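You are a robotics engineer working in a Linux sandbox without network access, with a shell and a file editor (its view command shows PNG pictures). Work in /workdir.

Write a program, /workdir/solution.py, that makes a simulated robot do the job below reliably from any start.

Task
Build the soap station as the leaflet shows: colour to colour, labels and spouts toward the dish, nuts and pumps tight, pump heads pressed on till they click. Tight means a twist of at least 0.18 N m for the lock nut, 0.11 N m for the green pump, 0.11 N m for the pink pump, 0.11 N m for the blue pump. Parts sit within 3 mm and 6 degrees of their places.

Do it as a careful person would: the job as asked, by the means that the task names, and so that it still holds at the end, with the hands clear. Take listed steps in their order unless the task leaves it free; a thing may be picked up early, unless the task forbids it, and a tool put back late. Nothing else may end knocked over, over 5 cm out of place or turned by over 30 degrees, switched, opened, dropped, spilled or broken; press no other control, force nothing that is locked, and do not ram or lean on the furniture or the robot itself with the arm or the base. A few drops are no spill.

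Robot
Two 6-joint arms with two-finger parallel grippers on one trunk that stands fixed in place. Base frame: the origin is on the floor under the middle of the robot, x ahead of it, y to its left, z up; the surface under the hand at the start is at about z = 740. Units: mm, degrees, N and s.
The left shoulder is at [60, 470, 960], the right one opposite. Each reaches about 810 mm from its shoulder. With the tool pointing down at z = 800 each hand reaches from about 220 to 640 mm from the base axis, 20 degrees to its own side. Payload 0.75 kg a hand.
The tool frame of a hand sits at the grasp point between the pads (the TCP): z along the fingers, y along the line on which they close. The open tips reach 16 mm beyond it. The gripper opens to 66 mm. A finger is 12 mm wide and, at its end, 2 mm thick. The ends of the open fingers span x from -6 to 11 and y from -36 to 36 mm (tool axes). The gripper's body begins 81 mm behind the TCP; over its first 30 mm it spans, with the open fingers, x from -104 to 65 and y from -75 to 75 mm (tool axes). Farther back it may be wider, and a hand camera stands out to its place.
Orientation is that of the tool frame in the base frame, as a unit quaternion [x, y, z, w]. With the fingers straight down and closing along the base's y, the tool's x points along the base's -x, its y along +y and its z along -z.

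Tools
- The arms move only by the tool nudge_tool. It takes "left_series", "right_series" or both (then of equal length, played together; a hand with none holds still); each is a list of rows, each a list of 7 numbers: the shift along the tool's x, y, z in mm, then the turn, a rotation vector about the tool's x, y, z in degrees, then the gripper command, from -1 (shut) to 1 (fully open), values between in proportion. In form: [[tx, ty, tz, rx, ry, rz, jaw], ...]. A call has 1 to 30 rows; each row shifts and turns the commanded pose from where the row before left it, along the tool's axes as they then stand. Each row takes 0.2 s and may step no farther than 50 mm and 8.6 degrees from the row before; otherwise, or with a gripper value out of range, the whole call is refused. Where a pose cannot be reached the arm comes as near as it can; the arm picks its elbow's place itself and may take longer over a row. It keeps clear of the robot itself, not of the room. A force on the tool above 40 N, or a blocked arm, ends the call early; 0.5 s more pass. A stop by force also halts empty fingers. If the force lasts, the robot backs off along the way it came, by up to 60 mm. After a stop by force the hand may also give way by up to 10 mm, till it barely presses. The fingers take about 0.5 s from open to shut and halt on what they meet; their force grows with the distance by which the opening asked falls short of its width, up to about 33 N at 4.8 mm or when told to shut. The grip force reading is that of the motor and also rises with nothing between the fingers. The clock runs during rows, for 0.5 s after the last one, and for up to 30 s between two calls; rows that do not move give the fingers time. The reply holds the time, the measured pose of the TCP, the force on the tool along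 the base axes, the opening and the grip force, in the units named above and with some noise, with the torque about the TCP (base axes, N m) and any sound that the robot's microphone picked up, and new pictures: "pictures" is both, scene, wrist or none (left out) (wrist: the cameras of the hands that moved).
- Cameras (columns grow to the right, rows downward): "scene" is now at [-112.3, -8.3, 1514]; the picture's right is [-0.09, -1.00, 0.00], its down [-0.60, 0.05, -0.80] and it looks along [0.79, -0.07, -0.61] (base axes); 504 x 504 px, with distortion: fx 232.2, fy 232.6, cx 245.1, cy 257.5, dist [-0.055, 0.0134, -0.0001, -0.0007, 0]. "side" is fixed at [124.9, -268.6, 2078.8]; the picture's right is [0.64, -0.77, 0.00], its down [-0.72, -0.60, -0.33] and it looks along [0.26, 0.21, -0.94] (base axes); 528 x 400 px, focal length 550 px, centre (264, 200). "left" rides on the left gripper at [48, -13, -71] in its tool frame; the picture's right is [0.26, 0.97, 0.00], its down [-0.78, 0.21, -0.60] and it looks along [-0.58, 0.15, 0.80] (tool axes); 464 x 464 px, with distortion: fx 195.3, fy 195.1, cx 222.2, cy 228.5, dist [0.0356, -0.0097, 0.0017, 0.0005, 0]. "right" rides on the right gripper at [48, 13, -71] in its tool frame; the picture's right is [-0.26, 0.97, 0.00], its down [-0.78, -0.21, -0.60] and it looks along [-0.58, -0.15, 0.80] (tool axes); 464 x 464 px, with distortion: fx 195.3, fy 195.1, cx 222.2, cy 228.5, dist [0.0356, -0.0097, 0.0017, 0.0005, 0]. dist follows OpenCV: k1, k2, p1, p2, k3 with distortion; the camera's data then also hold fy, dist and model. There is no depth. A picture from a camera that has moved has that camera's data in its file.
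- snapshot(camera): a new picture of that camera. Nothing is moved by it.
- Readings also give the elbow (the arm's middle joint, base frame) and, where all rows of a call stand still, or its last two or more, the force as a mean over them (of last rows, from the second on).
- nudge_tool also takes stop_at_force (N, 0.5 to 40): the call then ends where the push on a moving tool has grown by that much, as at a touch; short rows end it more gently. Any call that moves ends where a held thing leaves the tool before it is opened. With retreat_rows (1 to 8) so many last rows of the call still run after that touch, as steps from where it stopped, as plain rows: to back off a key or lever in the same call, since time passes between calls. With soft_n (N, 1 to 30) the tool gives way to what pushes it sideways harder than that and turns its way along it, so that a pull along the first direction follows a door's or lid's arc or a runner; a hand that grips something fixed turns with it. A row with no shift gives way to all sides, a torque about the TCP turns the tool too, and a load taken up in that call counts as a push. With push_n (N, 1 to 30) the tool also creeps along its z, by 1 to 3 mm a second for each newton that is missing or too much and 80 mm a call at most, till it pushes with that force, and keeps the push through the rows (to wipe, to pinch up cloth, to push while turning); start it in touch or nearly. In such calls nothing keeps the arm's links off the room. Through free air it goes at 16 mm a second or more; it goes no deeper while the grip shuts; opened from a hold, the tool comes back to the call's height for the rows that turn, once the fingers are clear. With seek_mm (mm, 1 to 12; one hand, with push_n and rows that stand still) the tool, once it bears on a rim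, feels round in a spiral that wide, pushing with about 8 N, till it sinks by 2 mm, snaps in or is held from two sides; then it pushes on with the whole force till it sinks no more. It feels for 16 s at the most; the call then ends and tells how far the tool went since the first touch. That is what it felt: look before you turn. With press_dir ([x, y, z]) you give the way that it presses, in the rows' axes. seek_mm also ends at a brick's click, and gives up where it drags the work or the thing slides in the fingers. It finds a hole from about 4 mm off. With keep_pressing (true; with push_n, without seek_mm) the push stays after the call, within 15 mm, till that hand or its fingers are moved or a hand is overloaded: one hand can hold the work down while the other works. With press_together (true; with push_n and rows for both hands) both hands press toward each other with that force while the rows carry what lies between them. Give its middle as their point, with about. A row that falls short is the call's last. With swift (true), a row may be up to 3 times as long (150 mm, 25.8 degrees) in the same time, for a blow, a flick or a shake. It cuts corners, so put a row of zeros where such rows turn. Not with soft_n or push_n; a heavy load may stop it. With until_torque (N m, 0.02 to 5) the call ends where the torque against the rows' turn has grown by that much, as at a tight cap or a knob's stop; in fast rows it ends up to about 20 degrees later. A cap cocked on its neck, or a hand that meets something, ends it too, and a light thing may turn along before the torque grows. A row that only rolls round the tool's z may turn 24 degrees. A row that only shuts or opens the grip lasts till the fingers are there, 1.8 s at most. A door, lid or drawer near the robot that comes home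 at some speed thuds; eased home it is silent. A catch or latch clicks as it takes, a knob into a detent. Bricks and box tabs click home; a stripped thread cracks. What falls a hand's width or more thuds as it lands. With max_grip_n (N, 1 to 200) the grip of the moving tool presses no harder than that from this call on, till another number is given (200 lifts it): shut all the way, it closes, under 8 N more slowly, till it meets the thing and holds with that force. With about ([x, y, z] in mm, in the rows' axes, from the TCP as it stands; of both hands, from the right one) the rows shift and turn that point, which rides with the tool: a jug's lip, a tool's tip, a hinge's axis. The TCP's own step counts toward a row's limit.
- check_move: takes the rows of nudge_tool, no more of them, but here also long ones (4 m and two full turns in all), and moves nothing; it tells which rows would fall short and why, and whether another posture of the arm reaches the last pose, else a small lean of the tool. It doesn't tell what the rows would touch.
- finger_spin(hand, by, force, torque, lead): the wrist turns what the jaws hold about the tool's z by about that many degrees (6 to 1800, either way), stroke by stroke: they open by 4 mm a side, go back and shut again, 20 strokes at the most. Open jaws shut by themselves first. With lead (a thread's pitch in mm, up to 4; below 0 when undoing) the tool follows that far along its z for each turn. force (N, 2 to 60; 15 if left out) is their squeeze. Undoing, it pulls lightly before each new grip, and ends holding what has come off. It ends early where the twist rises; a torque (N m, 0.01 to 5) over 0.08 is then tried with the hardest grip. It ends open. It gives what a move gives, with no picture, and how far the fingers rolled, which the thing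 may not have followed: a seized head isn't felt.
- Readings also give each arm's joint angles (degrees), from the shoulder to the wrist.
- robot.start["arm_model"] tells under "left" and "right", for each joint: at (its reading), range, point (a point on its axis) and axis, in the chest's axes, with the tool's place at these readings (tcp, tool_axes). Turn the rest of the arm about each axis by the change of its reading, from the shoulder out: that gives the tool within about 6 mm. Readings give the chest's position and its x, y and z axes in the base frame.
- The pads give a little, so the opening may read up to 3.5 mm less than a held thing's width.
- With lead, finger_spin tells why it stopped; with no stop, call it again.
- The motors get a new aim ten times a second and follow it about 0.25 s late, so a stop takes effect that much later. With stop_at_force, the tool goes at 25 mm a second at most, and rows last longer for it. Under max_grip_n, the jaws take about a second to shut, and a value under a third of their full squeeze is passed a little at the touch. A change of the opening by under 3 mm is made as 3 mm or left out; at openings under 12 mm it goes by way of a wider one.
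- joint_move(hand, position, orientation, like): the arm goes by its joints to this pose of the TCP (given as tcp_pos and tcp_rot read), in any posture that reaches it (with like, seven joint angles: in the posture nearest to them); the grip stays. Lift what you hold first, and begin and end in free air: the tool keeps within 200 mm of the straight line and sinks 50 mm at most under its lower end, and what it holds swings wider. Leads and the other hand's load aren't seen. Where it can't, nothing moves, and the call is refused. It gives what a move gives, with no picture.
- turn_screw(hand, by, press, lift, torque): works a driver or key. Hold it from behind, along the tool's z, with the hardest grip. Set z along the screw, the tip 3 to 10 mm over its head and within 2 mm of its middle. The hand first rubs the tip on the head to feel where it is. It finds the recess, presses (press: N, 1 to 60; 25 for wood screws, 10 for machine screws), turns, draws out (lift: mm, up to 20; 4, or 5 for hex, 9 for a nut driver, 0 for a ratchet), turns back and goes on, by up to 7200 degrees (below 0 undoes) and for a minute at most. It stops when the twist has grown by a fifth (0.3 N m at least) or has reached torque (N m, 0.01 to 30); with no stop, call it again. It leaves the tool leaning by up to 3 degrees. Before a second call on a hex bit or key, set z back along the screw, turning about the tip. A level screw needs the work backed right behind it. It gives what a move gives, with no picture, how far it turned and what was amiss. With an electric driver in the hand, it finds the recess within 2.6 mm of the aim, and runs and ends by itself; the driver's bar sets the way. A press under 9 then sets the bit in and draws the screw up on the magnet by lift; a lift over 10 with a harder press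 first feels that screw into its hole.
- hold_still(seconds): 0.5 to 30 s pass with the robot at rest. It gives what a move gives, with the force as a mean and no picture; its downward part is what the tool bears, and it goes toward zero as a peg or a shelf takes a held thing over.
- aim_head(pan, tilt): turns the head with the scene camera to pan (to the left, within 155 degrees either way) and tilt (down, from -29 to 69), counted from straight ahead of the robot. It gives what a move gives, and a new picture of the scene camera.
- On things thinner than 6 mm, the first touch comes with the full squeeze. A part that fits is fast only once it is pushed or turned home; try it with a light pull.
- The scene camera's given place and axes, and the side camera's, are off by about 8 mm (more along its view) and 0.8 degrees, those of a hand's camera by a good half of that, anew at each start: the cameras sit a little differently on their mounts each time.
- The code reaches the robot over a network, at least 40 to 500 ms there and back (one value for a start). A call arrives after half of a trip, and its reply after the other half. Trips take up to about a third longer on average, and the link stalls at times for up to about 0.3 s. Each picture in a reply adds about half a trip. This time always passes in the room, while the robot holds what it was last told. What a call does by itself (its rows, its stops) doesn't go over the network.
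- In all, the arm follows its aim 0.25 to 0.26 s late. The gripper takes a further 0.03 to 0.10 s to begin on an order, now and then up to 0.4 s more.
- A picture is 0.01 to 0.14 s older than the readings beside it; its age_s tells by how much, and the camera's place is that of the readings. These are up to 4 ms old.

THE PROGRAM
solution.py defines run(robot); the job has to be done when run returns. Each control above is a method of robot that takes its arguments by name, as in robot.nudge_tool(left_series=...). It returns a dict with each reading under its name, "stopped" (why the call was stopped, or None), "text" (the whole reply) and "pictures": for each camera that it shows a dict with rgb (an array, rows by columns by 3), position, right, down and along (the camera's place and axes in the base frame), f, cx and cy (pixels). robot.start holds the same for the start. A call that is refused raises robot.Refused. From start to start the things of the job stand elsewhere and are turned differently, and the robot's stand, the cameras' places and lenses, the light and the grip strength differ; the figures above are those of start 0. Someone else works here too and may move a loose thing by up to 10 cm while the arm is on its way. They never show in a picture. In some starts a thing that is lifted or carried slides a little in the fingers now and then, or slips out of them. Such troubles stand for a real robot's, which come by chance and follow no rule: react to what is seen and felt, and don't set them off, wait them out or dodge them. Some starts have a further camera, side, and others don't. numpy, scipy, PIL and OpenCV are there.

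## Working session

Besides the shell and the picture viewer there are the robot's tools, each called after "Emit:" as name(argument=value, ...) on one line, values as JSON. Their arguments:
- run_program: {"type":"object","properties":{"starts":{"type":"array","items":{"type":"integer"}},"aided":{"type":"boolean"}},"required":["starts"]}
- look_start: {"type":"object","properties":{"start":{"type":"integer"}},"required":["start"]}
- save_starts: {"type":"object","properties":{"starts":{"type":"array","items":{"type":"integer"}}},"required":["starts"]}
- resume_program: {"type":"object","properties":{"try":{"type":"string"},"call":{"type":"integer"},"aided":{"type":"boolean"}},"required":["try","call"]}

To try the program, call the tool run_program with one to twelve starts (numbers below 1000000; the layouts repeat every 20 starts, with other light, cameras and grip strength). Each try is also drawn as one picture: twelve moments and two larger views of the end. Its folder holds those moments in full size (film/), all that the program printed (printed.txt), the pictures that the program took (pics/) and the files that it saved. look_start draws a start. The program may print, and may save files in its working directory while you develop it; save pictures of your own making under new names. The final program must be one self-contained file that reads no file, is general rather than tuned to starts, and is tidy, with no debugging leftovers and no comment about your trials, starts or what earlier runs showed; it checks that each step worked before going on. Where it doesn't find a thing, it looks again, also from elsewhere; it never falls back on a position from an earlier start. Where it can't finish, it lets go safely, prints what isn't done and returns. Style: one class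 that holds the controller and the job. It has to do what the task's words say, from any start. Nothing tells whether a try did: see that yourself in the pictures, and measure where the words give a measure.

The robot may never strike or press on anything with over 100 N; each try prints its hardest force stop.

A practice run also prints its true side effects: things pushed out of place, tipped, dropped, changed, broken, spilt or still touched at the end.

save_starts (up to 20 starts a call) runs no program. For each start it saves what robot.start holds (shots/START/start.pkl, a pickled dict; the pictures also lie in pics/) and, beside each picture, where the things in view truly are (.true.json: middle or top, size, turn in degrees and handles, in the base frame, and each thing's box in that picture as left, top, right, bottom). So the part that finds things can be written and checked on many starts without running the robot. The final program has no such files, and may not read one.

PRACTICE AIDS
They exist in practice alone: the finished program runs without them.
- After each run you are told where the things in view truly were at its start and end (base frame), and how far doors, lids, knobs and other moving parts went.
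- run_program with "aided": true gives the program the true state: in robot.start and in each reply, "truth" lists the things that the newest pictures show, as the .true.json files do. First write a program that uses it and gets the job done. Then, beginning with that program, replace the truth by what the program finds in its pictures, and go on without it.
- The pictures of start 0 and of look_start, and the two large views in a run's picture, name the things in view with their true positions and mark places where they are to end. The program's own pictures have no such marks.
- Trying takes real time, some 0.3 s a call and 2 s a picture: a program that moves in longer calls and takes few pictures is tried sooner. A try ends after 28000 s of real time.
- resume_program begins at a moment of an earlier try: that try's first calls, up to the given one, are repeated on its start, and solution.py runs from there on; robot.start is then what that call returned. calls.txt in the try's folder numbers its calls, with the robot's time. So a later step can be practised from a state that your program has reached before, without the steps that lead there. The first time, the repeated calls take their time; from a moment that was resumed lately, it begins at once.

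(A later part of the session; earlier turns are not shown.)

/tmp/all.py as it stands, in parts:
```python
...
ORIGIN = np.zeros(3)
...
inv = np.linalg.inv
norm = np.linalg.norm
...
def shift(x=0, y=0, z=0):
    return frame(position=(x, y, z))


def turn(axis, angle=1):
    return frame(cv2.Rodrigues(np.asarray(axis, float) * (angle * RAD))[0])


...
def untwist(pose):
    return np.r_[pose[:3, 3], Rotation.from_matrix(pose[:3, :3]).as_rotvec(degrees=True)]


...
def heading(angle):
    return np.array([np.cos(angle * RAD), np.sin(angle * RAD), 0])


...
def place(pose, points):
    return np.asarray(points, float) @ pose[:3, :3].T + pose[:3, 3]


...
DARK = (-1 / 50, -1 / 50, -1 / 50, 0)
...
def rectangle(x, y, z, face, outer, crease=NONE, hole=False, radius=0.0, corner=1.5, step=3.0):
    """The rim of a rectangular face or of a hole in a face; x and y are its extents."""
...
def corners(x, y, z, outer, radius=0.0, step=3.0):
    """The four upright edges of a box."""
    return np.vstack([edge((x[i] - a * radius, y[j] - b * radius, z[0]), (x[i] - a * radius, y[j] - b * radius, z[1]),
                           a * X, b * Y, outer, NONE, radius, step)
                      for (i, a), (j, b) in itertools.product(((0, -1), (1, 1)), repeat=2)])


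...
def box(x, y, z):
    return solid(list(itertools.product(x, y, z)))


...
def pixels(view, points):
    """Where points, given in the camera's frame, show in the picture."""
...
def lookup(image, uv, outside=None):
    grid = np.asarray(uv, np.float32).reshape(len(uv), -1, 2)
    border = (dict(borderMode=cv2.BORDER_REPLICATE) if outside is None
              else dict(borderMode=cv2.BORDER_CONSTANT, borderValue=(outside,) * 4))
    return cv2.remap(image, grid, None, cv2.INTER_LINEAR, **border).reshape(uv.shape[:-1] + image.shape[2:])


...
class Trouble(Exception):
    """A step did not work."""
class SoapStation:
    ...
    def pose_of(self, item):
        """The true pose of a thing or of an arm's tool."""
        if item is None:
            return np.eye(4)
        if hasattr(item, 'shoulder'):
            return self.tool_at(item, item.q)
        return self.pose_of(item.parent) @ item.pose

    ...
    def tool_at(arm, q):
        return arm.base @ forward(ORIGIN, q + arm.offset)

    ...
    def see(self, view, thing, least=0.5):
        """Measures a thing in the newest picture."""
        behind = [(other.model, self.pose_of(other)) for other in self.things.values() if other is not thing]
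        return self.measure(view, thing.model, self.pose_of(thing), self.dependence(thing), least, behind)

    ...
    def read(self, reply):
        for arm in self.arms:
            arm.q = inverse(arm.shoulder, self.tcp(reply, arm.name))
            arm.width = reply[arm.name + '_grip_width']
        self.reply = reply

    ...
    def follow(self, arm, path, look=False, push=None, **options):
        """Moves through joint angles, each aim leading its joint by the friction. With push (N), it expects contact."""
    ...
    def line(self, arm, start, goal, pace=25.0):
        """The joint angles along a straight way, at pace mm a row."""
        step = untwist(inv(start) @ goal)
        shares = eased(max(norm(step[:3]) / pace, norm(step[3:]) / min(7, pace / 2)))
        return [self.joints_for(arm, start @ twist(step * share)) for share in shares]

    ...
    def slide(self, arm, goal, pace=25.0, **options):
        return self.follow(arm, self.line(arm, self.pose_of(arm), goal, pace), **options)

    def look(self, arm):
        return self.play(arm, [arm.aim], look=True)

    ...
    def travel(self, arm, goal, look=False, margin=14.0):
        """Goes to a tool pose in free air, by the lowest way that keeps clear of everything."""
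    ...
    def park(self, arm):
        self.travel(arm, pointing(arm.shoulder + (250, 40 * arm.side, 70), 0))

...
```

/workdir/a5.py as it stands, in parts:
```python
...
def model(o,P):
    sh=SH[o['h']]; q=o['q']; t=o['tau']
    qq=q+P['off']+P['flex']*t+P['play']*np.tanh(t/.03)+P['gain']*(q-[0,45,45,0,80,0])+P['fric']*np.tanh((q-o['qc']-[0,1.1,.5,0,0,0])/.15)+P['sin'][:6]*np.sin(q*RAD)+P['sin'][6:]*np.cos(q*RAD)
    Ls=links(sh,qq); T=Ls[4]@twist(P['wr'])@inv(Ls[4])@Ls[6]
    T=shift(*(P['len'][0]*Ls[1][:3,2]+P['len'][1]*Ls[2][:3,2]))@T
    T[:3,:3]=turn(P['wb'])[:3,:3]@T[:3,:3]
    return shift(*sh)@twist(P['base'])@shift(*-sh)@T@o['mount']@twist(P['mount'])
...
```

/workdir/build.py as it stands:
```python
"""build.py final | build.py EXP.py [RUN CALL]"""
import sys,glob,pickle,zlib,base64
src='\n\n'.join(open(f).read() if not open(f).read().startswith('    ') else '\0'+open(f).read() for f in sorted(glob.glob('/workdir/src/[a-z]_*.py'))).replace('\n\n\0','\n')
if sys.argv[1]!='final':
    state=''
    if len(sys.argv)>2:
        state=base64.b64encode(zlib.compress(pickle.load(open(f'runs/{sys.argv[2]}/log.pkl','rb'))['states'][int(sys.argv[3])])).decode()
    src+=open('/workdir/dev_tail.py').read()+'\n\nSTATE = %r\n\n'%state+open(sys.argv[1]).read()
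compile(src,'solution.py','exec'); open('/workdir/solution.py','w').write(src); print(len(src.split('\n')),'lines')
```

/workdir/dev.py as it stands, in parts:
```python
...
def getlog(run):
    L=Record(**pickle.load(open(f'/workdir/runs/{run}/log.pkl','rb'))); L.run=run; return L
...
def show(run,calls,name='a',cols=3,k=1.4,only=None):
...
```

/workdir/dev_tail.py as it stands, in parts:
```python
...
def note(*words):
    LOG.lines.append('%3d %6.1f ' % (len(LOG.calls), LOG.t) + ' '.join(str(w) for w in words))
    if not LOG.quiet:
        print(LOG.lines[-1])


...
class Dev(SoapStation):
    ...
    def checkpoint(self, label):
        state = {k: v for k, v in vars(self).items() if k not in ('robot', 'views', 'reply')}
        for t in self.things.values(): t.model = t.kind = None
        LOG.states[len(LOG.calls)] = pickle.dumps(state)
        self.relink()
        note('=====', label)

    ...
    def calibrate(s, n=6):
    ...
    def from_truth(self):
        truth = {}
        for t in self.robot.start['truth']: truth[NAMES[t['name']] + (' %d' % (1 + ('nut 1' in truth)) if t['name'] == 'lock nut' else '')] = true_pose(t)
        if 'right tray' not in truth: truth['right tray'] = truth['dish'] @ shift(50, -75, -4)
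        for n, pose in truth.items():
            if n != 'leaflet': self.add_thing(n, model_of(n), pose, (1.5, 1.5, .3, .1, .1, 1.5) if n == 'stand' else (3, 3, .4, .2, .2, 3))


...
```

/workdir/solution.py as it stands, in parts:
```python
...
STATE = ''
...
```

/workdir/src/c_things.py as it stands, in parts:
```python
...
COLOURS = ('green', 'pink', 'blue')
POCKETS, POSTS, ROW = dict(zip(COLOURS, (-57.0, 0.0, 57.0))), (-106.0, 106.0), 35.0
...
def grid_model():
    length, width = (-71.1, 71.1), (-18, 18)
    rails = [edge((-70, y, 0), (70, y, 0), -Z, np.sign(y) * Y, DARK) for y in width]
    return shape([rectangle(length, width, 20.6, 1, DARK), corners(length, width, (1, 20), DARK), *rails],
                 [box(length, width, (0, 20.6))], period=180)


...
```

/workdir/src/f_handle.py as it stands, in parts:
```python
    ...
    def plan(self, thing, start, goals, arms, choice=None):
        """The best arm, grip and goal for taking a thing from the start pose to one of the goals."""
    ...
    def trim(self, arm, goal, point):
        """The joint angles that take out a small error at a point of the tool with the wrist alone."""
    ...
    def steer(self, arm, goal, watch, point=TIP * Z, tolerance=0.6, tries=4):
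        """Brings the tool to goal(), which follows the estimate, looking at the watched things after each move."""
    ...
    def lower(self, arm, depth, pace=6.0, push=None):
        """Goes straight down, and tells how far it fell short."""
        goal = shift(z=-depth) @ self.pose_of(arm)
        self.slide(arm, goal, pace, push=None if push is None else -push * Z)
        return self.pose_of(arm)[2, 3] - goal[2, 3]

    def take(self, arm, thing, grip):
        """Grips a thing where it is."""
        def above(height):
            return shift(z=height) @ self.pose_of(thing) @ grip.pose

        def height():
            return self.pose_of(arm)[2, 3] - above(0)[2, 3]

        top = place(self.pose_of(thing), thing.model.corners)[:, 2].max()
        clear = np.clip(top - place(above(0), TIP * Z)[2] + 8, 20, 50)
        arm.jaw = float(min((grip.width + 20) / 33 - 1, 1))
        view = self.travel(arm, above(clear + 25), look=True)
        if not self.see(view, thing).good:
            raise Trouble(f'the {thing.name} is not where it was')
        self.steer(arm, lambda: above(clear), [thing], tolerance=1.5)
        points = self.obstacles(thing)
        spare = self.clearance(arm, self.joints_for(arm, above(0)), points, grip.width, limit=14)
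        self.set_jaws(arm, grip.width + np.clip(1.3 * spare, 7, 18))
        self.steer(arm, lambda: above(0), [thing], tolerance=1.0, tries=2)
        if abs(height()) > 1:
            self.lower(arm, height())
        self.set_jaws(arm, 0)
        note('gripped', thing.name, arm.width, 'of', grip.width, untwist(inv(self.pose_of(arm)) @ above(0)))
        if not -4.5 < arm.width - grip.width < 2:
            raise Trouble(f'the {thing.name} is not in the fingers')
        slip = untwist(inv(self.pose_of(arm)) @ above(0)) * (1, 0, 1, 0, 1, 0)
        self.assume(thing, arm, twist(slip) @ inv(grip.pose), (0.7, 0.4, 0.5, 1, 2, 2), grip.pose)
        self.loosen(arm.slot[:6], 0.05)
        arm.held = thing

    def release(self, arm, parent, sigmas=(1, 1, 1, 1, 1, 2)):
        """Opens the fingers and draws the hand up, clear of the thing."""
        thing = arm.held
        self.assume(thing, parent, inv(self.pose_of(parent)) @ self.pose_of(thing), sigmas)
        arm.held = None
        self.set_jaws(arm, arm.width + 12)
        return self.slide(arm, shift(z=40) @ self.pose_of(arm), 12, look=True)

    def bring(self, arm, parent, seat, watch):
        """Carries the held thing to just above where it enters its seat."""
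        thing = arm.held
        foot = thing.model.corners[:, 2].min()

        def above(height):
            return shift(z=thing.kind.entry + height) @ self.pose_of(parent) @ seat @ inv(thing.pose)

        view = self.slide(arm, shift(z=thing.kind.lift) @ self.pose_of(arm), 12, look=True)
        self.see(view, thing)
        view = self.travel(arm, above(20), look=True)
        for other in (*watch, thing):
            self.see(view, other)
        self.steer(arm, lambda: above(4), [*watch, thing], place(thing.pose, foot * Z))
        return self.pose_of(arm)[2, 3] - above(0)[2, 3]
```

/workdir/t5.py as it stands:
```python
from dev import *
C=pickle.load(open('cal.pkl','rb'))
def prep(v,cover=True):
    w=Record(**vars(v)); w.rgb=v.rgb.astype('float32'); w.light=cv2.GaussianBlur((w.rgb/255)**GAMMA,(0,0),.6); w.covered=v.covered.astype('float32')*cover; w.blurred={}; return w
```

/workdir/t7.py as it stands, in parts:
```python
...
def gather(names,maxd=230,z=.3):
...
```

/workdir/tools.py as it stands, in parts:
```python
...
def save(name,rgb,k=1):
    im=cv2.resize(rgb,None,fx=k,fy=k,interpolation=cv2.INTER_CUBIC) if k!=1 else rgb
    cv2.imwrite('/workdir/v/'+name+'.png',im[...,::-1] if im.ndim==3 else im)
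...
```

View /workdir/v/a.png

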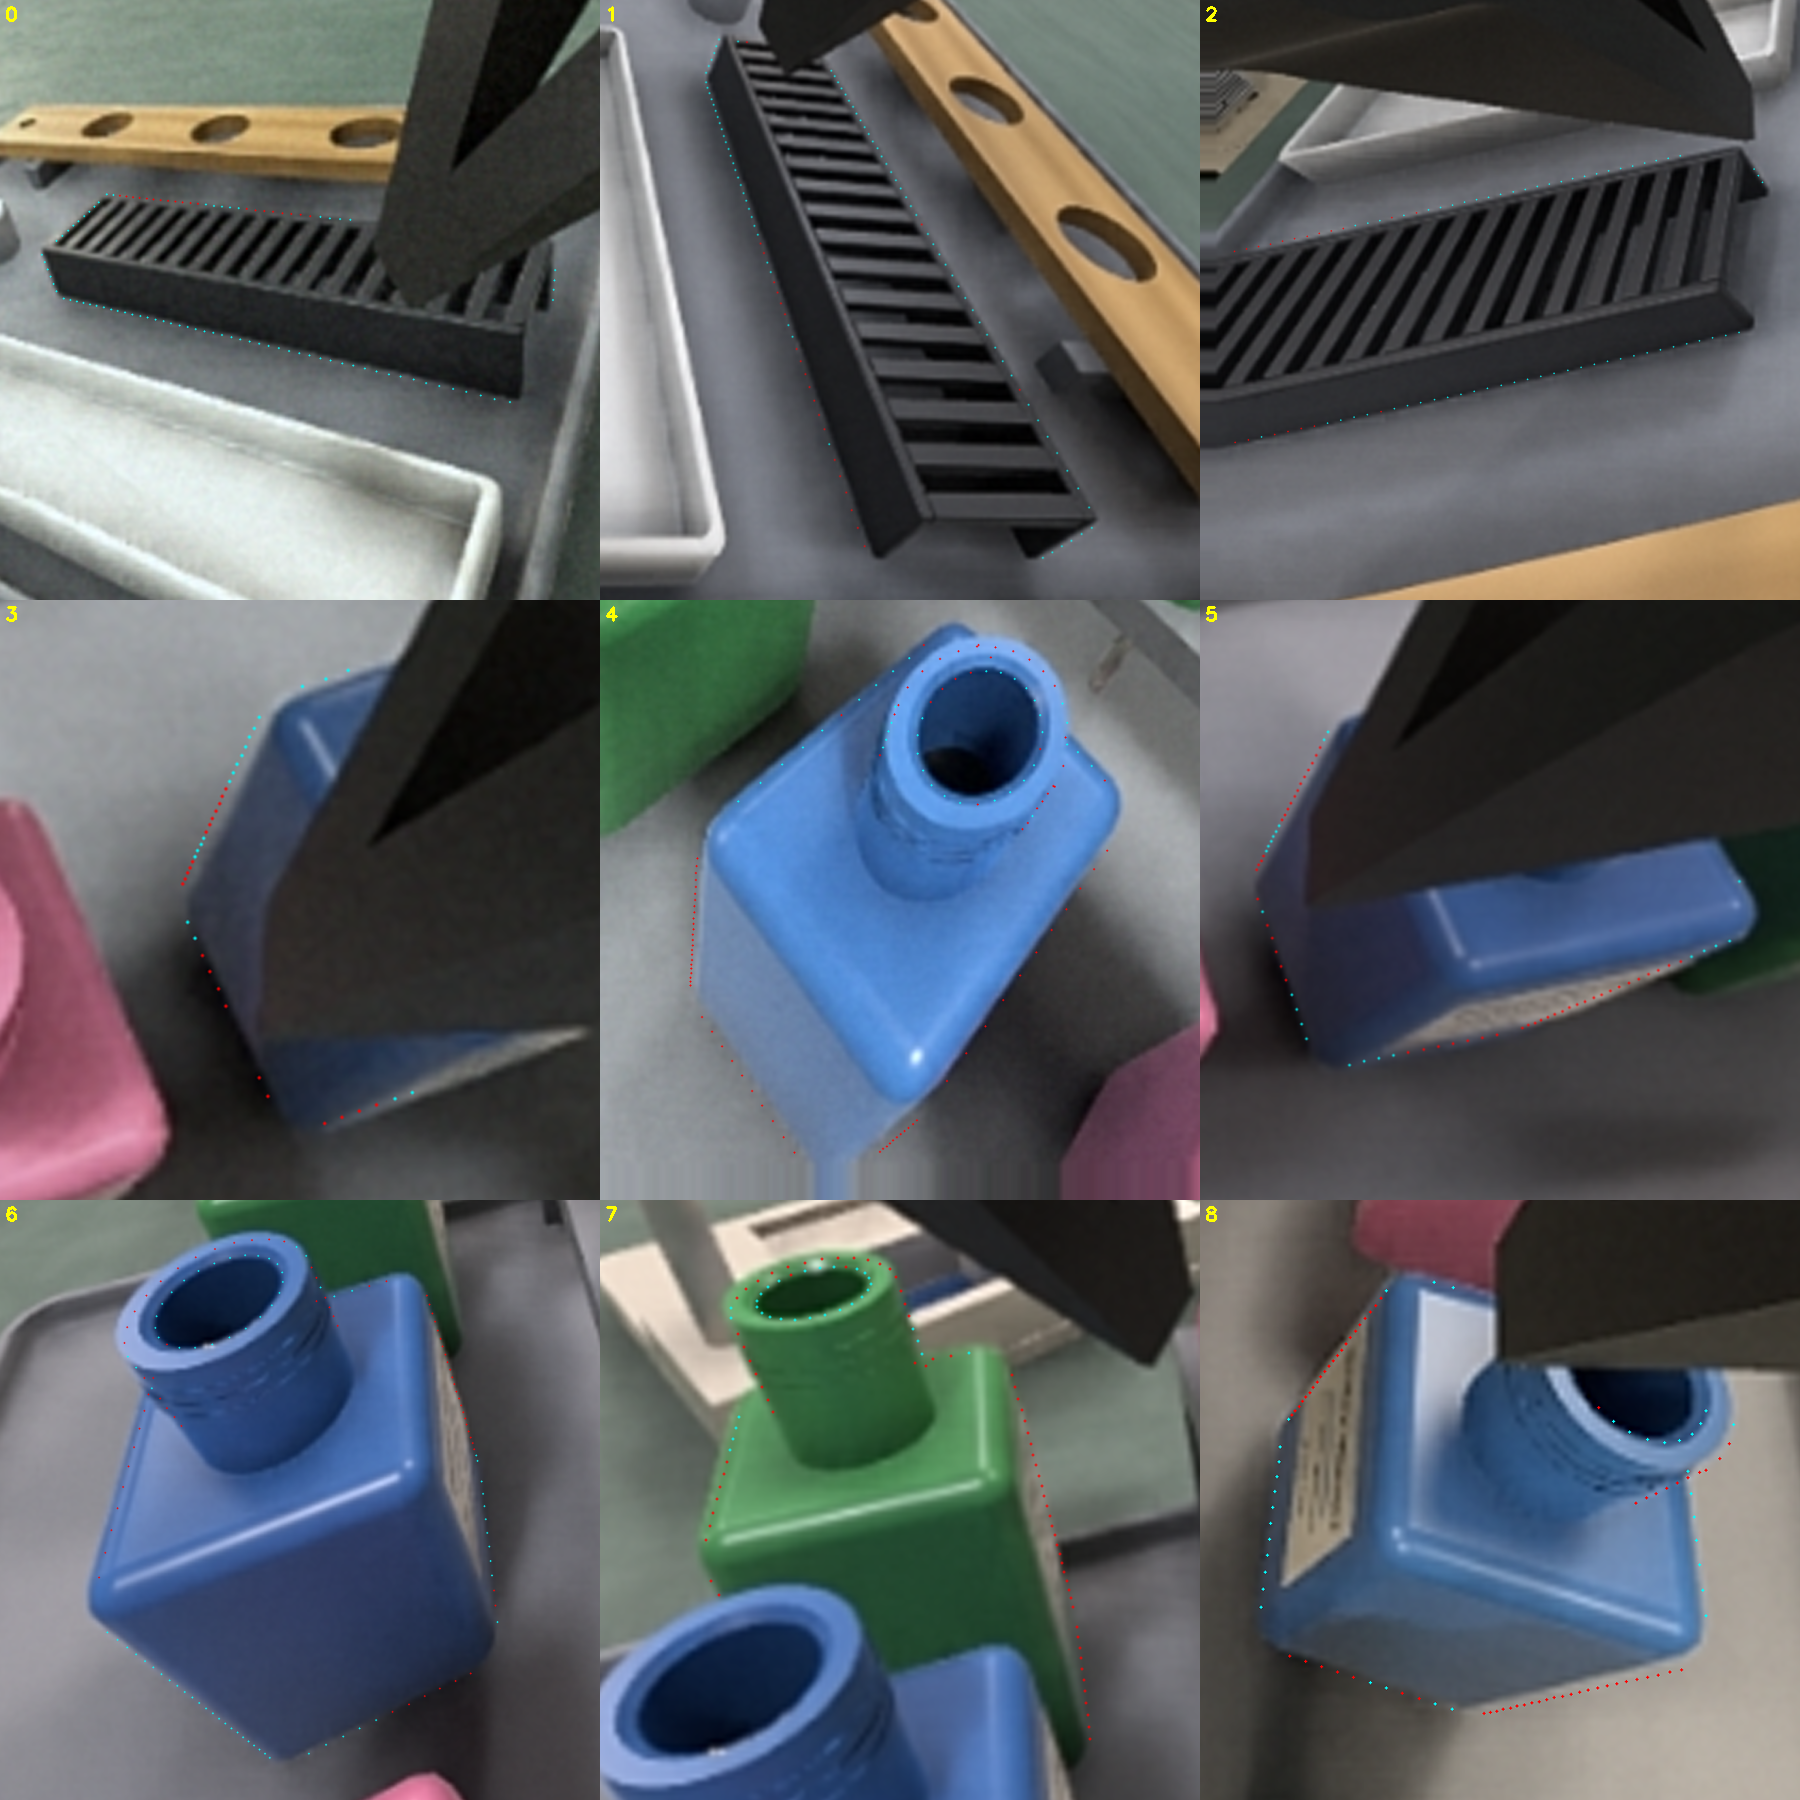

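```bash
cd /workdir && python - <<'E'
p='/workdir/src/c_things.py'; s=open(p).read()
s=s.replace("length, width = (-71.1, 71.1), (-18, 18)","length, width = (-71.3, 71.3), (-18.05, 18.05)").replace("rectangle(length, width, 20.6, 1, DARK)","rectangle(length, width, 20.3, 1, DARK)").replace("[box(length, width, (0, 20.6))]","[box(length, width, (0, 20.3))]")
open(p,'w').write(s)
p='/workdir/src/f_handle.py'; s=open(p).read()
s=s.replace("(0.7, 0.4, 0.5, 1, 2, 2), grip.pose)","(0.5, 0.3, 0.4, 0.6, 0.8, 1.2), grip.pose)")
a=s.index("    def bring(")
s=s[:a]+'''    def sink(self, arm, goal, point, depth):
        """One step down that may meet something, the wrist first taking out the sideways error."""
        trimmed = self.trim(arm, goal, point)
        below = self.tool_at(arm, trimmed)
        below[2, 3] = self.pose_of(arm)[2, 3] - depth
        self.follow(arm, [trimmed, *self.line(arm, self.tool_at(arm, trimmed), below, 3)], push=ORIGIN)

    def insert(self, arm, above, watch, entry):
        """Brings the held thing into an opening; above(height) is the tool's pose with it that high over its seat."""
        thing, rng = arm.held, np.random.default_rng(len(self.views))
        foot = place(thing.pose, thing.model.corners[:, 2].min() * Z)

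        def height():
            return place(self.pose_of(arm), foot)[2] - place(above(0), foot)[2]

        for attempt in range(8):
            aside = shift(*heading(137 * attempt) * 0.25 * attempt)
            self.steer(arm, lambda: aside @ above(entry + 4), [*watch, thing], foot, tries=3)
            note('hover', untwist(inv(above(0) @ inv(thing.pose)) @ self.pose_of(thing)))
            stalls = 0
            while stalls < 3 and height() > max(entry - 9, 1.2):
                before = height()
                self.sink(arm, aside @ above(before), foot, 3.5)
                stalls += before - height() < 1.2
                note('sunk', untwist(inv(above(0) @ inv(thing.pose)) @ self.pose_of(thing)))
            if stalls < 3:
                return height()
            self.lower(arm, height() - entry - 8)
        raise Trouble(f'the {thing.name} does not go in')
'''
open(p,'w').write(s)
E
cat > x5.py <<'E'
def experiment(s):
    T=s.things
    if not STATE: s.from_truth(); s.calibrate(); s.checkpoint('calibrated')
    T=s.things; st=T['stand']
    def rel(t,seat): return untwist(inv(s.pose_of(st)@seat)@s.pose_of(t))
    def carry(name,seat,hosts=(),vertical=False):
        t=T[name]; per=t.model.period if 'bottle' not in name else 360
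        goals=[s.pose_of(st)@seat@turn(Z,a) for a in range(0,360,per or 15)]
        p=s.plan(t,s.pose_of(t),goals,s.arms,[g for g in t.kind.grips if g.tilt==0] if vertical else None); a=p.arm; note('plan',name,p.cost,a.name,p.grip.tilt)
        for o in s.arms:
            if o is not a and norm(s.pose_of(o)[:2,3]-o.shoulder[:2])>300: s.park(o)
        seat=inv(s.pose_of(st))@p.goal
        s.take(a,t,p.grip)
        def above(h):
            e=np.mean([place(x.pose,x.model.corners[:,2].max()*Z)-x.seat[:3,3] for x in hosts] or [ORIGIN],0)*(1,1,0)
            return shift(z=h)@s.pose_of(st)@shift(*e)@seat@inv(t.pose)
        v=s.slide(a,shift(z=t.kind.lift)@s.pose_of(a),12,look=True); s.see(v,t)
        v=s.travel(a,above(t.kind.entry+22),look=True)
        for o in (st,*hosts,t): s.see(v,o)
        t.seat=seat
        return a,t,above
    def move(name,seat,hosts=()):
        a,t,above=carry(name,seat,hosts)
        h=s.insert(a,above,[st,*hosts],t.kind.entry)
        r=s.lower(a,h,5,2); note('short',r,rel(t,t.seat))
        v=s.release(a,st); s.see(v,st); s.see(v,t); note('left',rel(t,t.seat))
        s.checkpoint(name)
    def done(n): return T[n].parent is st
    if not done('dish'): move('dish',shift(0,-34,12))
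    if not done('grid'): move('grid',shift(0,-34,14.4),[T['dish']])
    for c in COLOURS:
        if not done(c+' bottle'): move(c+' bottle',shift(POCKETS[c],ROW,12))
    if not done('bar'): move('bar',shift(0,ROW,97),[T[c+' bottle'] for c in COLOURS])
    a,t,above=carry('nut 2',shift(-106,ROW,105),vertical=True)
    s.steer(a,lambda:above(18),[st,t],place(t.pose,ORIGIN)); s.checkpoint('nut above')
    for k in range(6):
        s.sink(a,above(rel(t,t.seat)[2]),place(t.pose,ORIGIN),3.5); note('sunk',rel(t,t.seat))
    v=s.look(a); s.see(v,st); s.see(v,t); note('on',rel(t,t.seat)); s.checkpoint('nut on')
E
python build.py x5.py
```

```text
1194 lines
```

Emit:
run_program(starts=[14,34], aided=true)

```text
start 14: the program ran to its end; ended at 244 s after 144 calls; force stops 0; side effects: ss grid is still touched; picture: runs/012_start14/film.png
truly, at the start (base frame, mm): soap station stand middle [427.0, -15.0, 800.0], turned 13.0 degrees; drip dish middle [376.0, -200.0, 752.0], turned 0.0 degrees; drip grid middle [376.0, -275.0, 754.0], turned 0.0 degrees; lock bar middle [426.0, -347.0, 760.0], turned 0.0 degrees; green pump bottle middle [462.0, 201.0, 800.0], turned -90.0 degrees; pink pump bottle middle [462.0, 349.0, 800.0], turned -90.0 degrees; blue pump bottle middle [462.0, 275.0, 800.0], turned -90.0 degrees; lock nut middle [517.0, -211.0, 753.0], turned 86.0 degrees; lock nut middle [495.0, -259.0, 753.0], turned 79.0 degrees; green pump middle [390.0, 275.0, 802.0], turned -90.0 degrees; green pump head middle [317.0, 200.0, 753.0], turned -25.0 degrees; pink pump middle [390.0, 201.0, 802.0], turned -90.0 degrees; pink pump head middle [317.0, 274.0, 753.0], turned -25.0 degrees; blue pump middle [390.0, 349.0, 802.0], turned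 -90.0 degrees; blue pump head middle [317.0, 348.0, 753.0], turned -25.0 degrees; pump bottle tray middle [426.0, 275.0, 779.0], turned -90.0 degrees
truly, at the end (base frame, mm): soap station stand middle [427.0, -15.0, 800.0], turned 13.0 degrees; drip dish middle [434.0, -49.0, 760.0], turned 13.0 degrees; drip grid middle [432.0, -48.0, 786.0], turned -167.0 degrees; lock bar middle [426.0, -347.0, 760.0], turned 0.0 degrees; green pump bottle middle [462.0, 201.0, 800.0], turned -90.0 degrees; pink pump bottle middle [462.0, 349.0, 800.0], turned -90.0 degrees; blue pump bottle middle [462.0, 275.0, 800.0], turned -90.0 degrees; lock nut middle [517.0, -211.0, 753.0], turned 86.0 degrees; lock nut middle [495.0, -259.0, 753.0], turned 79.0 degrees; green pump middle [390.0, 275.0, 802.0], turned -90.0 degrees; green pump head middle [317.0, 200.0, 753.0], turned -25.0 degrees; pink pump middle [390.0, 201.0, 802.0], turned -90.0 degrees; pink pump head middle [317.0, 274.0, 753.0], turned -25.0 degrees; blue pump middle [390.0, 349.0, 802.0], turned -90.0 degrees; blue pump head middle [317.0, 348.0, 753.0], turned -25.0 degrees; soap stand tray middle [426.0, -275.0, 748.0], turned -90.0 degrees
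Traceback (most recent call last):
  File "solution.py", line 1145, in run
    experiment(job)
    ~~~~~~~~~~^^^^^
  File "solution.py", line 1185, in experiment
    if not done('grid'): move('grid',shift(0,-34,14.4),[T['dish']])
                         ~~~~^^^^^^^^^^^^^^^^^^^^^^^^^^^^^^^^^^^^^^
  File "solution.py", line 1179, in move
    h=s.insert(a,above,[st,*hosts],t.kind.entry)
  File "solution.py", line 1028, in insert
    raise Trouble(f'the {thing.name} does not go in')
<run_path>.Trouble: the grid does not go in

start 34: the program ran to its end; ended at 91 s after 40 calls; force stops 0; side effects: none; picture: runs/012_start34/film.png
truly, at the start (base frame, mm): soap station stand middle [427.0, -15.0, 800.0], turned 13.0 degrees; drip dish middle [376.0, -200.0, 752.0], turned 0.0 degrees; drip grid middle [376.0, -275.0, 754.0], turned 0.0 degrees; lock bar middle [426.0, -347.0, 760.0], turned 0.0 degrees; green pump bottle middle [462.0, 201.0, 800.0], turned -90.0 degrees; pink pump bottle middle [462.0, 349.0, 800.0], turned -90.0 degrees; blue pump bottle middle [462.0, 275.0, 800.0], turned -90.0 degrees; lock nut middle [517.0, -211.0, 753.0], turned 86.0 degrees; lock nut middle [495.0, -259.0, 753.0], turned 79.0 degrees; green pump middle [390.0, 275.0, 802.0], turned -90.0 degrees; green pump head middle [317.0, 200.0, 753.0], turned -25.0 degrees; pink pump middle [390.0, 201.0, 802.0], turned -90.0 degrees; pink pump head middle [317.0, 274.0, 753.0], turned -25.0 degrees; blue pump middle [390.0, 349.0, 802.0], turned -90.0 degrees; blue pump head middle [317.0, 348.0, 753.0], turned -25.0 degrees; pump bottle tray middle [426.0, 275.0, 779.0], turned -90.0 degrees
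truly, at the end (base frame, mm): soap station stand middle [427.0, -15.0, 800.0], turned 13.0 degrees; drip dish middle [434.0, -49.0, 760.0], turned 13.0 degrees; drip grid middle [410.0, -210.0, 754.0], turned 0.0 degrees; lock bar middle [426.0, -347.0, 760.0], turned 0.0 degrees; green pump bottle middle [462.0, 201.0, 800.0], turned -90.0 degrees; pink pump bottle middle [462.0, 349.0, 800.0], turned -90.0 degrees; blue pump bottle middle [462.0, 275.0, 800.0], turned -90.0 degrees; lock nut middle [517.0, -211.0, 753.0], turned 86.0 degrees; lock nut middle [495.0, -259.0, 753.0], turned 79.0 degrees; green pump middle [390.0, 275.0, 802.0], turned -90.0 degrees; green pump head middle [317.0, 200.0, 753.0], turned -25.0 degrees; pink pump middle [390.0, 201.0, 802.0], turned -90.0 degrees; pink pump head middle [317.0, 274.0, 753.0], turned -25.0 degrees; blue pump middle [390.0, 349.0, 802.0], turned -90.0 degrees; blue pump head middle [317.0, 348.0, 753.0], turned -25.0 degrees; soap stand tray middle [426.0, -275.0, 748.0], turned -90.0 degrees
Traceback (most recent call last):
  File "solution.py", line 1145, in run
    experiment(job)
    ~~~~~~~~~~^^^^^
  File "solution.py", line 1185, in experiment
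    if not done('grid'): move('grid',shift(0,-34,14.4),[T['dish']])
                         ~~~~^^^^^^^^^^^^^^^^^^^^^^^^^^^^^^^^^^^^^^
  File "solution.py", line 1178, in move
    a,t,above=carry(name,seat,hosts)
              ~~~~~^^^^^^^^^^^^^^^^^
  File "solution.py", line 1168, in carry
    s.take(a,t,p.grip)
    ~~~~~~^^^^^^^^^^^^
  File "solution.py", line 975, in take
    raise Trouble(f'the {thing.name} is not where it was')
<run_path>.Trouble: the grid is not where it was
```

```bash
cd /workdir && for r in 14 34; do grep -v "fit .* ok" runs/012_start$r/trace.txt | cut -c1-130 | sed 's/  */ /g'; done
```

```text
 16 47.5 ===== calibrated
 16 47.5 plan dish 1.8767161011935038 right 10
 27 63.2 gripped dish 42.9 of 44 [ 1.11 -1.66 -0.41 0.15 0.41 -0.13]
 34 73.1 hover [-0.46 -1.07 12.58 -0.06 21. 0.31]
 35 75.0 sunk [ 0.17 -0.35 9.42 0.07 20.39 0.06]
 36 76.8 sunk [-1.68 -1.16 6.6 -0.03 20.52 0.06]
 37 78.5 sunk [-4.21 -1.77 2.65 -0.24 20.65 0.19]
 38 80.3 sunk [-4.18 -1.36 0.81 -0.14 20.52 0.18]
 39 81.7 short -0.2748506786803091 [ 0.83 0.16 -0.27 -0.04 -0.19 -0.02]
 41 85.1 left [ 1.33 0.16 -0.93 0.02 0.01 0.04]
 41 85.1 ===== dish
 41 85.1 plan grid 3.553241542450838 right -30
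 53 100.8 gripped grid 34.9 of 36 [ 2.36 -0.76 -0.36 -0.21 0.42 0.43]
 56 111.3 fit dish BAD share 1.00 n 11 off 0.6 [-0. 0.1 -0. -0. -0. -0.1]
 60 115.9 hover [ -5.39 -0.9 17.03 -0.08 -59.71 -0.35]
 61 117.8 sunk [ -4.12 -2.22 14.56 -0.35 -59.29 -0.54]
 62 119.6 sunk [ -0.16 -0.95 13.2 0.1 -59.59 -0.44]
 63 121.4 sunk [ 0.06 -1.75 11.28 -0.1 -59.22 0.01]
 64 123.2 sunk [ 0.29 -1.66 10.69 -0.07 -59.22 -0.1 ]
 65 124.8 sunk [ 2.65 -1.32 10.71 0.15 -59.6 -0.18]
 66 126.6 sunk [ 3.5 -0.95 10.18 0.24 -59.62 -0.03]
 69 130.2 fit grid BAD share 0.37 n 36 off 1.2 [-0. 0.2 -0. -0. -0.1 0.1]
 70 131.3 fit grid BAD share 0.38 n 37 off 1.1 [-0. 0.2 -0. -0. -0.1 0.1]
 70 131.3 hover [ -1.96 -0.88 15.16 -0.07 -59.5 -0.22]
 71 133.2 sunk [ 2.29 -0.36 13.52 0.26 -59.75 -0.14]
 72 135.0 sunk [ 3.97 -0.91 11.33 0.06 -59.46 -0.18]
 73 136.8 sunk [ 5.62 -0.78 10.02 0.21 -59.46 -0.27]
 74 138.6 sunk [ 4.95 -1.05 8.81 0.04 -58.95 -0.31]
 75 140.4 sunk [ 5.03 -0.98 8.89 -0. -59.1 -0.21]
 76 142.2 sunk [ 5.13 -0.97 9.03 0.09 -59.23 -0.18]
 81 147.8 hover [ -4.3 -0.02 15.92 0.33 -60.14 -0.12]
 82 149.8 sunk [ -6.42 -3.17 14.2 -0.41 -59.42 -0.3 ]
 83 151.3 sunk [ -5.18 -2.38 14.75 0.03 -59.48 -0.06]
 84 153.1 sunk [ -5.26 -2.24 14.57 0.2 -59.62 0.12]
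 90 159.5 hover [ -3.5 -0.98 14.89 0.14 -60.07 -0.26]
 91 161.5 sunk [ 0.36 -0.66 12.41 0.19 -60.19 -0.01]
 92 163.3 sunk [ 3.09 -2.57 10.34 -0.4 -60.23 -0.17]
 93 165.1 sunk [ 4.88 -2.19 9.26 -0.28 -60.24 -0.14]
 94 166.8 sunk [ 4.87 -2.45 8.46 -0.54 -60.19 -0.08]
 95 168.6 sunk [ 4.76 -2.3 7.3 -0.76 -60.05 -0.14]
 96 170.2 sunk [ 5.57 -2.53 7.61 -0.88 -60.4 -0.31]
 99 174.0 fit grid BAD share 0.45 n 44 off 0.6 [-0. 0.1 -0. -0. -0. 0.1]
100 175.1 fit grid BAD share 0.46 n 45 off 0.4 [ 0. 0. -0. -0. -0. 0.]
102 177.3 fit grid BAD share 0.46 n 45 off 0.6 [ 0. -0. -0. 0. -0. 0.1]
102 177.3 hover [ -4.95 0.2 17.21 0.63 -60.13 -0.27]
103 179.2 sunk [ -3.56 -1.33 14.14 0.23 -59.7 0.01]
104 180.8 sunk [ 2.78 -0.5 14.18 0.43 -60.58 0.29]
105 182.6 sunk [ 4.07 -2.04 11.01 0.14 -59.91 -0.16]
106 184.4 sunk [ 4.98 -1.59 10.59 0.29 -59.92 -0.25]
107 186.2 sunk [ 5.26 -1.98 10.11 0.13 -59.8 -0.05]
108 188.0 sunk [ 5.74 -2. 9.94 0.1 -59.8 0.07]
113 193.8 hover [ -4.61 0.6 14.9 -0.44 -59.56 -0.43]
114 195.7 sunk [ -4.25 -0.26 14.33 -0.7 -59.53 -0.38]
115 197.5 sunk [ -1.43 1.33 14.54 -0.34 -59.96 -0.04]
116 199.3 sunk [ -1.04 -0.15 13.43 -0.67 -59.89 -0.63]
117 201.1 sunk [ 2.32 1.19 12.82 -0.41 -60.18 -0.33]
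118 202.9 sunk [ 4.53 1.07 11.68 -0.44 -60.15 -0.2 ]
119 204.7 sunk [ 5.88 1.17 10.47 -0.42 -60.03 -0.2 ]
120 206.4 sunk [ 5.69 0.12 9.38 -0.68 -59.87 -0.52]
123 210.0 fit grid BAD share 0.31 n 30 off 0.8 [-0. 0.1 -0. -0. -0. 0.1]
124 211.2 fit grid BAD share 0.30 n 29 off 0.9 [-0. 0.1 -0. -0. -0. 0.1]
125 212.3 hover [ -1.93 -1.34 15.7 0.15 -60.2 -0.13]
126 214.2 sunk [ -0.86 -2.35 12.37 0.1 -59.45 -0.01]
127 216.0 sunk [ 1.78 -1.37 11.15 0.35 -59.57 -0.07]
128 217.8 sunk [ 4.99 -2. 10.09 0.22 -59.81 -0.12]
129 219.6 sunk [ 4.49 -2.23 8.58 0.2 -59.19 0.26]
130 221.4 sunk [ 5.58 -2.04 8.06 0.18 -59.3 0.26]
131 223.2 sunk [ 5.62 -2.2 7.53 0.3 -59.32 0.29]
132 224.8 sunk [ 4.97 -2.4 6.61 0.39 -59.23 0.44]
137 231.0 hover [ -4.45 1.83 16.98 0.16 -59.55 -0.16]
138 232.9 sunk [ 0.02 0.09 15.33 -0.47 -59.73 0.28]
139 234.7 sunk [ 4.24 0.74 13.08 -0.33 -59.84 0.19]
140 236.5 sunk [ 5.87 0.07 11.15 -0.45 -59.71 0.28]
141 238.3 sunk [ 6.13 -0.5 10.04 -0.75 -59.55 0.07]
142 240.1 sunk [ 6.08 -0.43 9.95 -0.67 -59.54 0.23]
143 241.9 sunk [ 6.01 -0.19 9.8 -0.59 -59.67 -0.13]
144 243.5 Traceback (most recent call last):
 File "solution.py", line 1145, in run
 experiment(job)
 ~~~~~~~~~~^^^^^
 File "solution.py", line 1185, in experiment
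 if not done('grid'): move('grid',shift(0,-34,14.4),[T['dish']])
 ~~~~^^^^^^^^^^^^^^^^^^^^^^^^^^^^^^^^^^^^^^
 File "solution.py", line 1179, in move
 h=s.insert(a,above,[st,*hosts],t.kind.entry)
 File "solution.py", line 1028, in insert
 raise Trouble(f'the {thing.name} does not go in')
<run_path>.Trouble: the grid does not go in

144 243.5 cpu 7
 16 50.2 ===== calibrated
 16 50.2 plan dish 1.8751882351180478 right 10
 27 67.7 gripped dish 42.9 of 44 [-0.91 -0.04 0.98 0.34 -0.16 0.3 ]
 34 78.5 hover [ 0.52 -0.63 10.31 -0.03 19.28 0.01]
 35 80.6 sunk [-3.51 -1.53 6.54 -0.1 19.75 0.02]
 36 82.5 sunk [-4.85 -2.03 1.7 0.1 19.49 0.09]
 37 84.0 short -0.21922647319104271 [ 0.22 -0.25 -0.21 0.36 -0.03 -0.17]
 39 87.7 left [ 0.58 -0.74 -0.89 0.5 0.19 -0.19]
 39 87.7 ===== dish
 39 87.7 plan grid 3.3264826054975534 right -20
 40 90.8 fit grid BAD share 0.09 n 11 off 1.3 [-4.3 -0.2 0. 0. 0. 0.3]
 40 90.8 Traceback (most recent call last):
 File "solution.py", line 1145, in run
 experiment(job)
 ~~~~~~~~~~^^^^^
 File "solution.py", line 1185, in experiment
 if not done('grid'): move('grid',shift(0,-34,14.4),[T['dish']])
 ~~~~^^^^^^^^^^^^^^^^^^^^^^^^^^^^^^^^^^^^^^
 File "solution.py", line 1178, in move
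 a,t,above=carry(name,seat,hosts)
 ~~~~~^^^^^^^^^^^^^^^^^
 File "solution.py", line 1168, in carry
 s.take(a,t,p.grip)
 ~~~~~~^^^^^^^^^^^^
 File "solution.py", line 975, in take
 raise Trouble(f'the {thing.name} is not where it was')
<run_path>.Trouble: the grid is not where it was

 40 90.8 cpu 3
```

```bash
cd /workdir && sed -i 's/untwist(inv(above(0) @ inv(thing.pose)) @ self.pose_of(thing))/untwist(inv(above(0) @ thing.pose) @ self.pose_of(thing))/' src/f_handle.py && python -c "
from dev import *
show('012_start14',[41,60,70,81,102,137],k=1.3)
L=getlog('012_start14')
for f in L.fits:
    if f['name']=='grid' and f['call']>54: W=f['world']; print(f['call'],untwist(inv(W['stand']@shift(0,-34,14.4)@turn(Z,180))@W['grid']),untwist(inv(W['stand']@shift(0,-34,12))@W['dish'])[:3])
"
```

```text
56 [ 0.68 -1.43 33.42 -0.28 -0.76 -0.26] [ 1.34  0.15 -0.93]
58 [ 0.34  0.48 16.17  0.1  -0.4   0.11] [ 1.34  0.15 -0.93]
60 [-1.06 -0.6  19.92 -0.32  0.01 -0.01] [ 1.35  0.28 -0.96]
69 [-0.49 -0.41 16.07 -0.25  0.    0.2 ] [ 1.32  0.14 -0.92]
70 [-0.88 -0.34 16.02 -0.25  0.23  0.09] [ 1.3   0.07 -0.9 ]
79 [-0.55  1.69 15.46  0.04 -0.45  0.  ] [ 1.3   0.07 -0.9 ]
81 [-1.4   0.48 18.46  0.19 -0.28 -0.09] [ 1.3   0.07 -0.9 ]
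87 [-1.59  0.39 17.48  0.    0.24 -0.21] [ 1.28 -0.04 -0.87]
88 [-0.92  1.11 16.09  0.35  0.09  0.2 ] [ 1.28 -0.05 -0.87]
90 [-1.86 -0.34 17.32  0.01 -0.16 -0.16] [ 1.26 -0.13 -0.85]
99 [-0.4   1.51 16.48  0.37  0.34  0.11] [ 1.26 -0.14 -0.85]
100 [ 0.32 -0.51 15.36 -0.51  0.19 -0.03] [ 1.27 -0.04 -0.86]
102 [-0.59  0.73 19.73  0.4  -0.21 -0.39] [ 1.27 -0.04 -0.86]
111 [-1.38  1.68 17.91 -0.26 -0.09  0.05] [ 1.27 -0.04 -0.86]
112 [-1.88  1.47 18.32 -0.14  0.14  0.28] [ 1.27 -0.04 -0.86]
113 [-2.44  1.13 18.29 -0.54  0.42 -0.07] [ 1.27 -0.04 -0.86]
123 [-0.6  -1.9  16.18 -0.13 -0.   -0.06] [ 1.27 -0.05 -0.85]
124 [-0.65 -2.08 16.32 -0.13 -0.01 -0.06] [ 1.27 -0.02 -0.86]
125 [-0.42 -0.89 16.38  0.1  -0.2  -0.12] [ 1.29  0.05 -0.87]
135 [ 0.86  1.42 18.07  0.18  0.05  0.01] [ 1.28  0.04 -0.87]
136 [-1.65  1.6  19.69  0.01  0.69 -0.14] [ 1.28  0.04 -0.87]
137 [-0.57  2.27 19.22  0.11  0.54 -0.18] [ 1.28  0.04 -0.87]
```

View /workdir/v/a.png

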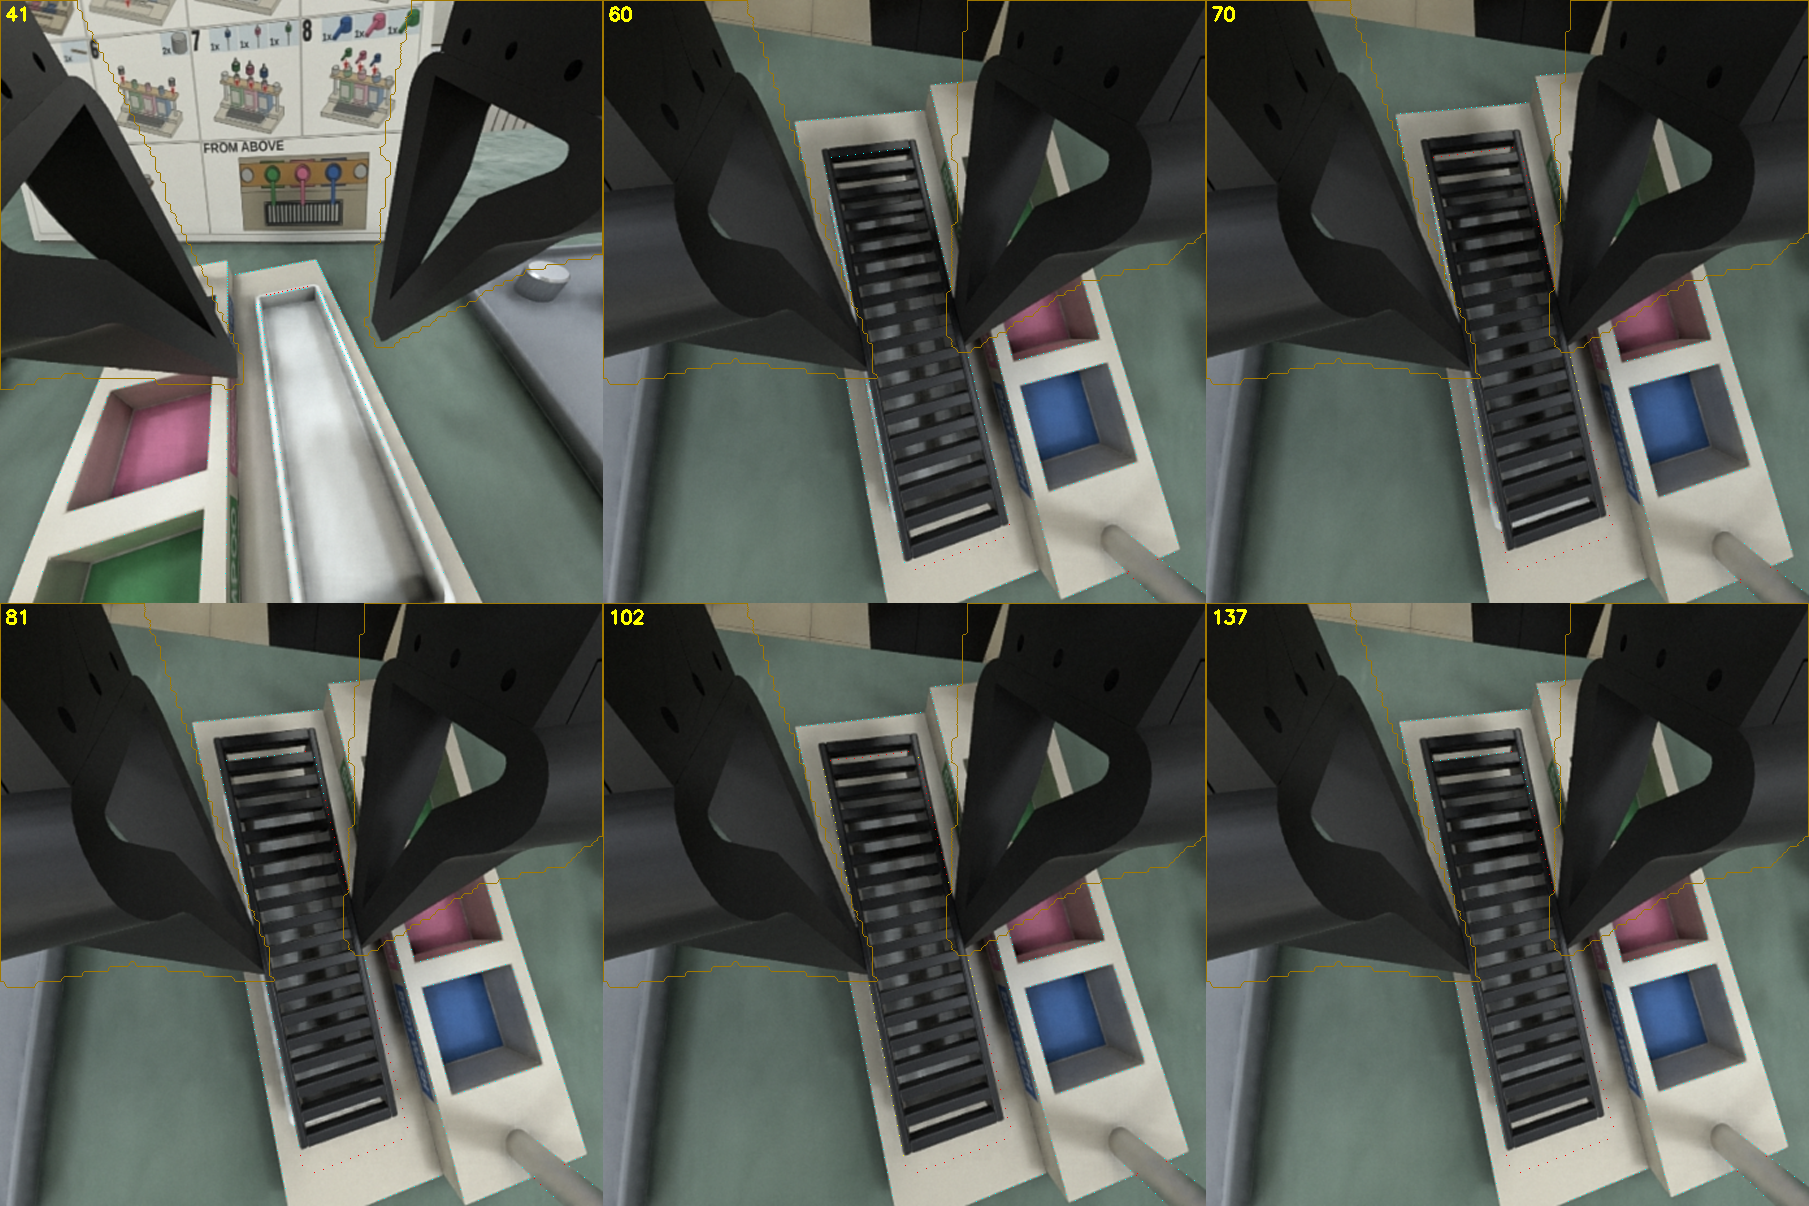

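```bash
cd /workdir && cat > t14.py <<'E'
from t7 import *
obs=gather(['grid']); ims=[]
xs,ys=np.meshgrid(np.arange(-80,80,.125),np.arange(-22,22,.25)); P=np.stack([xs,ys,xs*0+20.3],-1)
for v,T,c,b in obs[::3][:8]:
    v=prep(v); im=lookup(v.rgb,pixels(v,place(T,P))); im=(255*(im.clip(0,255)/255)**.6).astype('uint8'); ims.append(im); print(inv(T)[:3,3])
    for x in range(-80,80,10): cv2.line(im,(int((x+80)*8),0),(int((x+80)*8),12),(255,255,0)); cv2.putText(im,str(x),(int((x+80)*8)+2,12),0,.4,(255,255,0))
save('a',np.vstack(ims))
E
python t14.py
```

```text
[-92.31 148.54 137.56]
[ 57.33   0.99 140.77]
[106.95 -81.63 111.46]
[ 96.33 -16.28 189.8 ]
[ 114.86 -119.05  118.73]
[ 68.11 -20.1  127.9 ]
[  38.07 -102.96  145.68]
[ 44.31  36.39 102.03]
```

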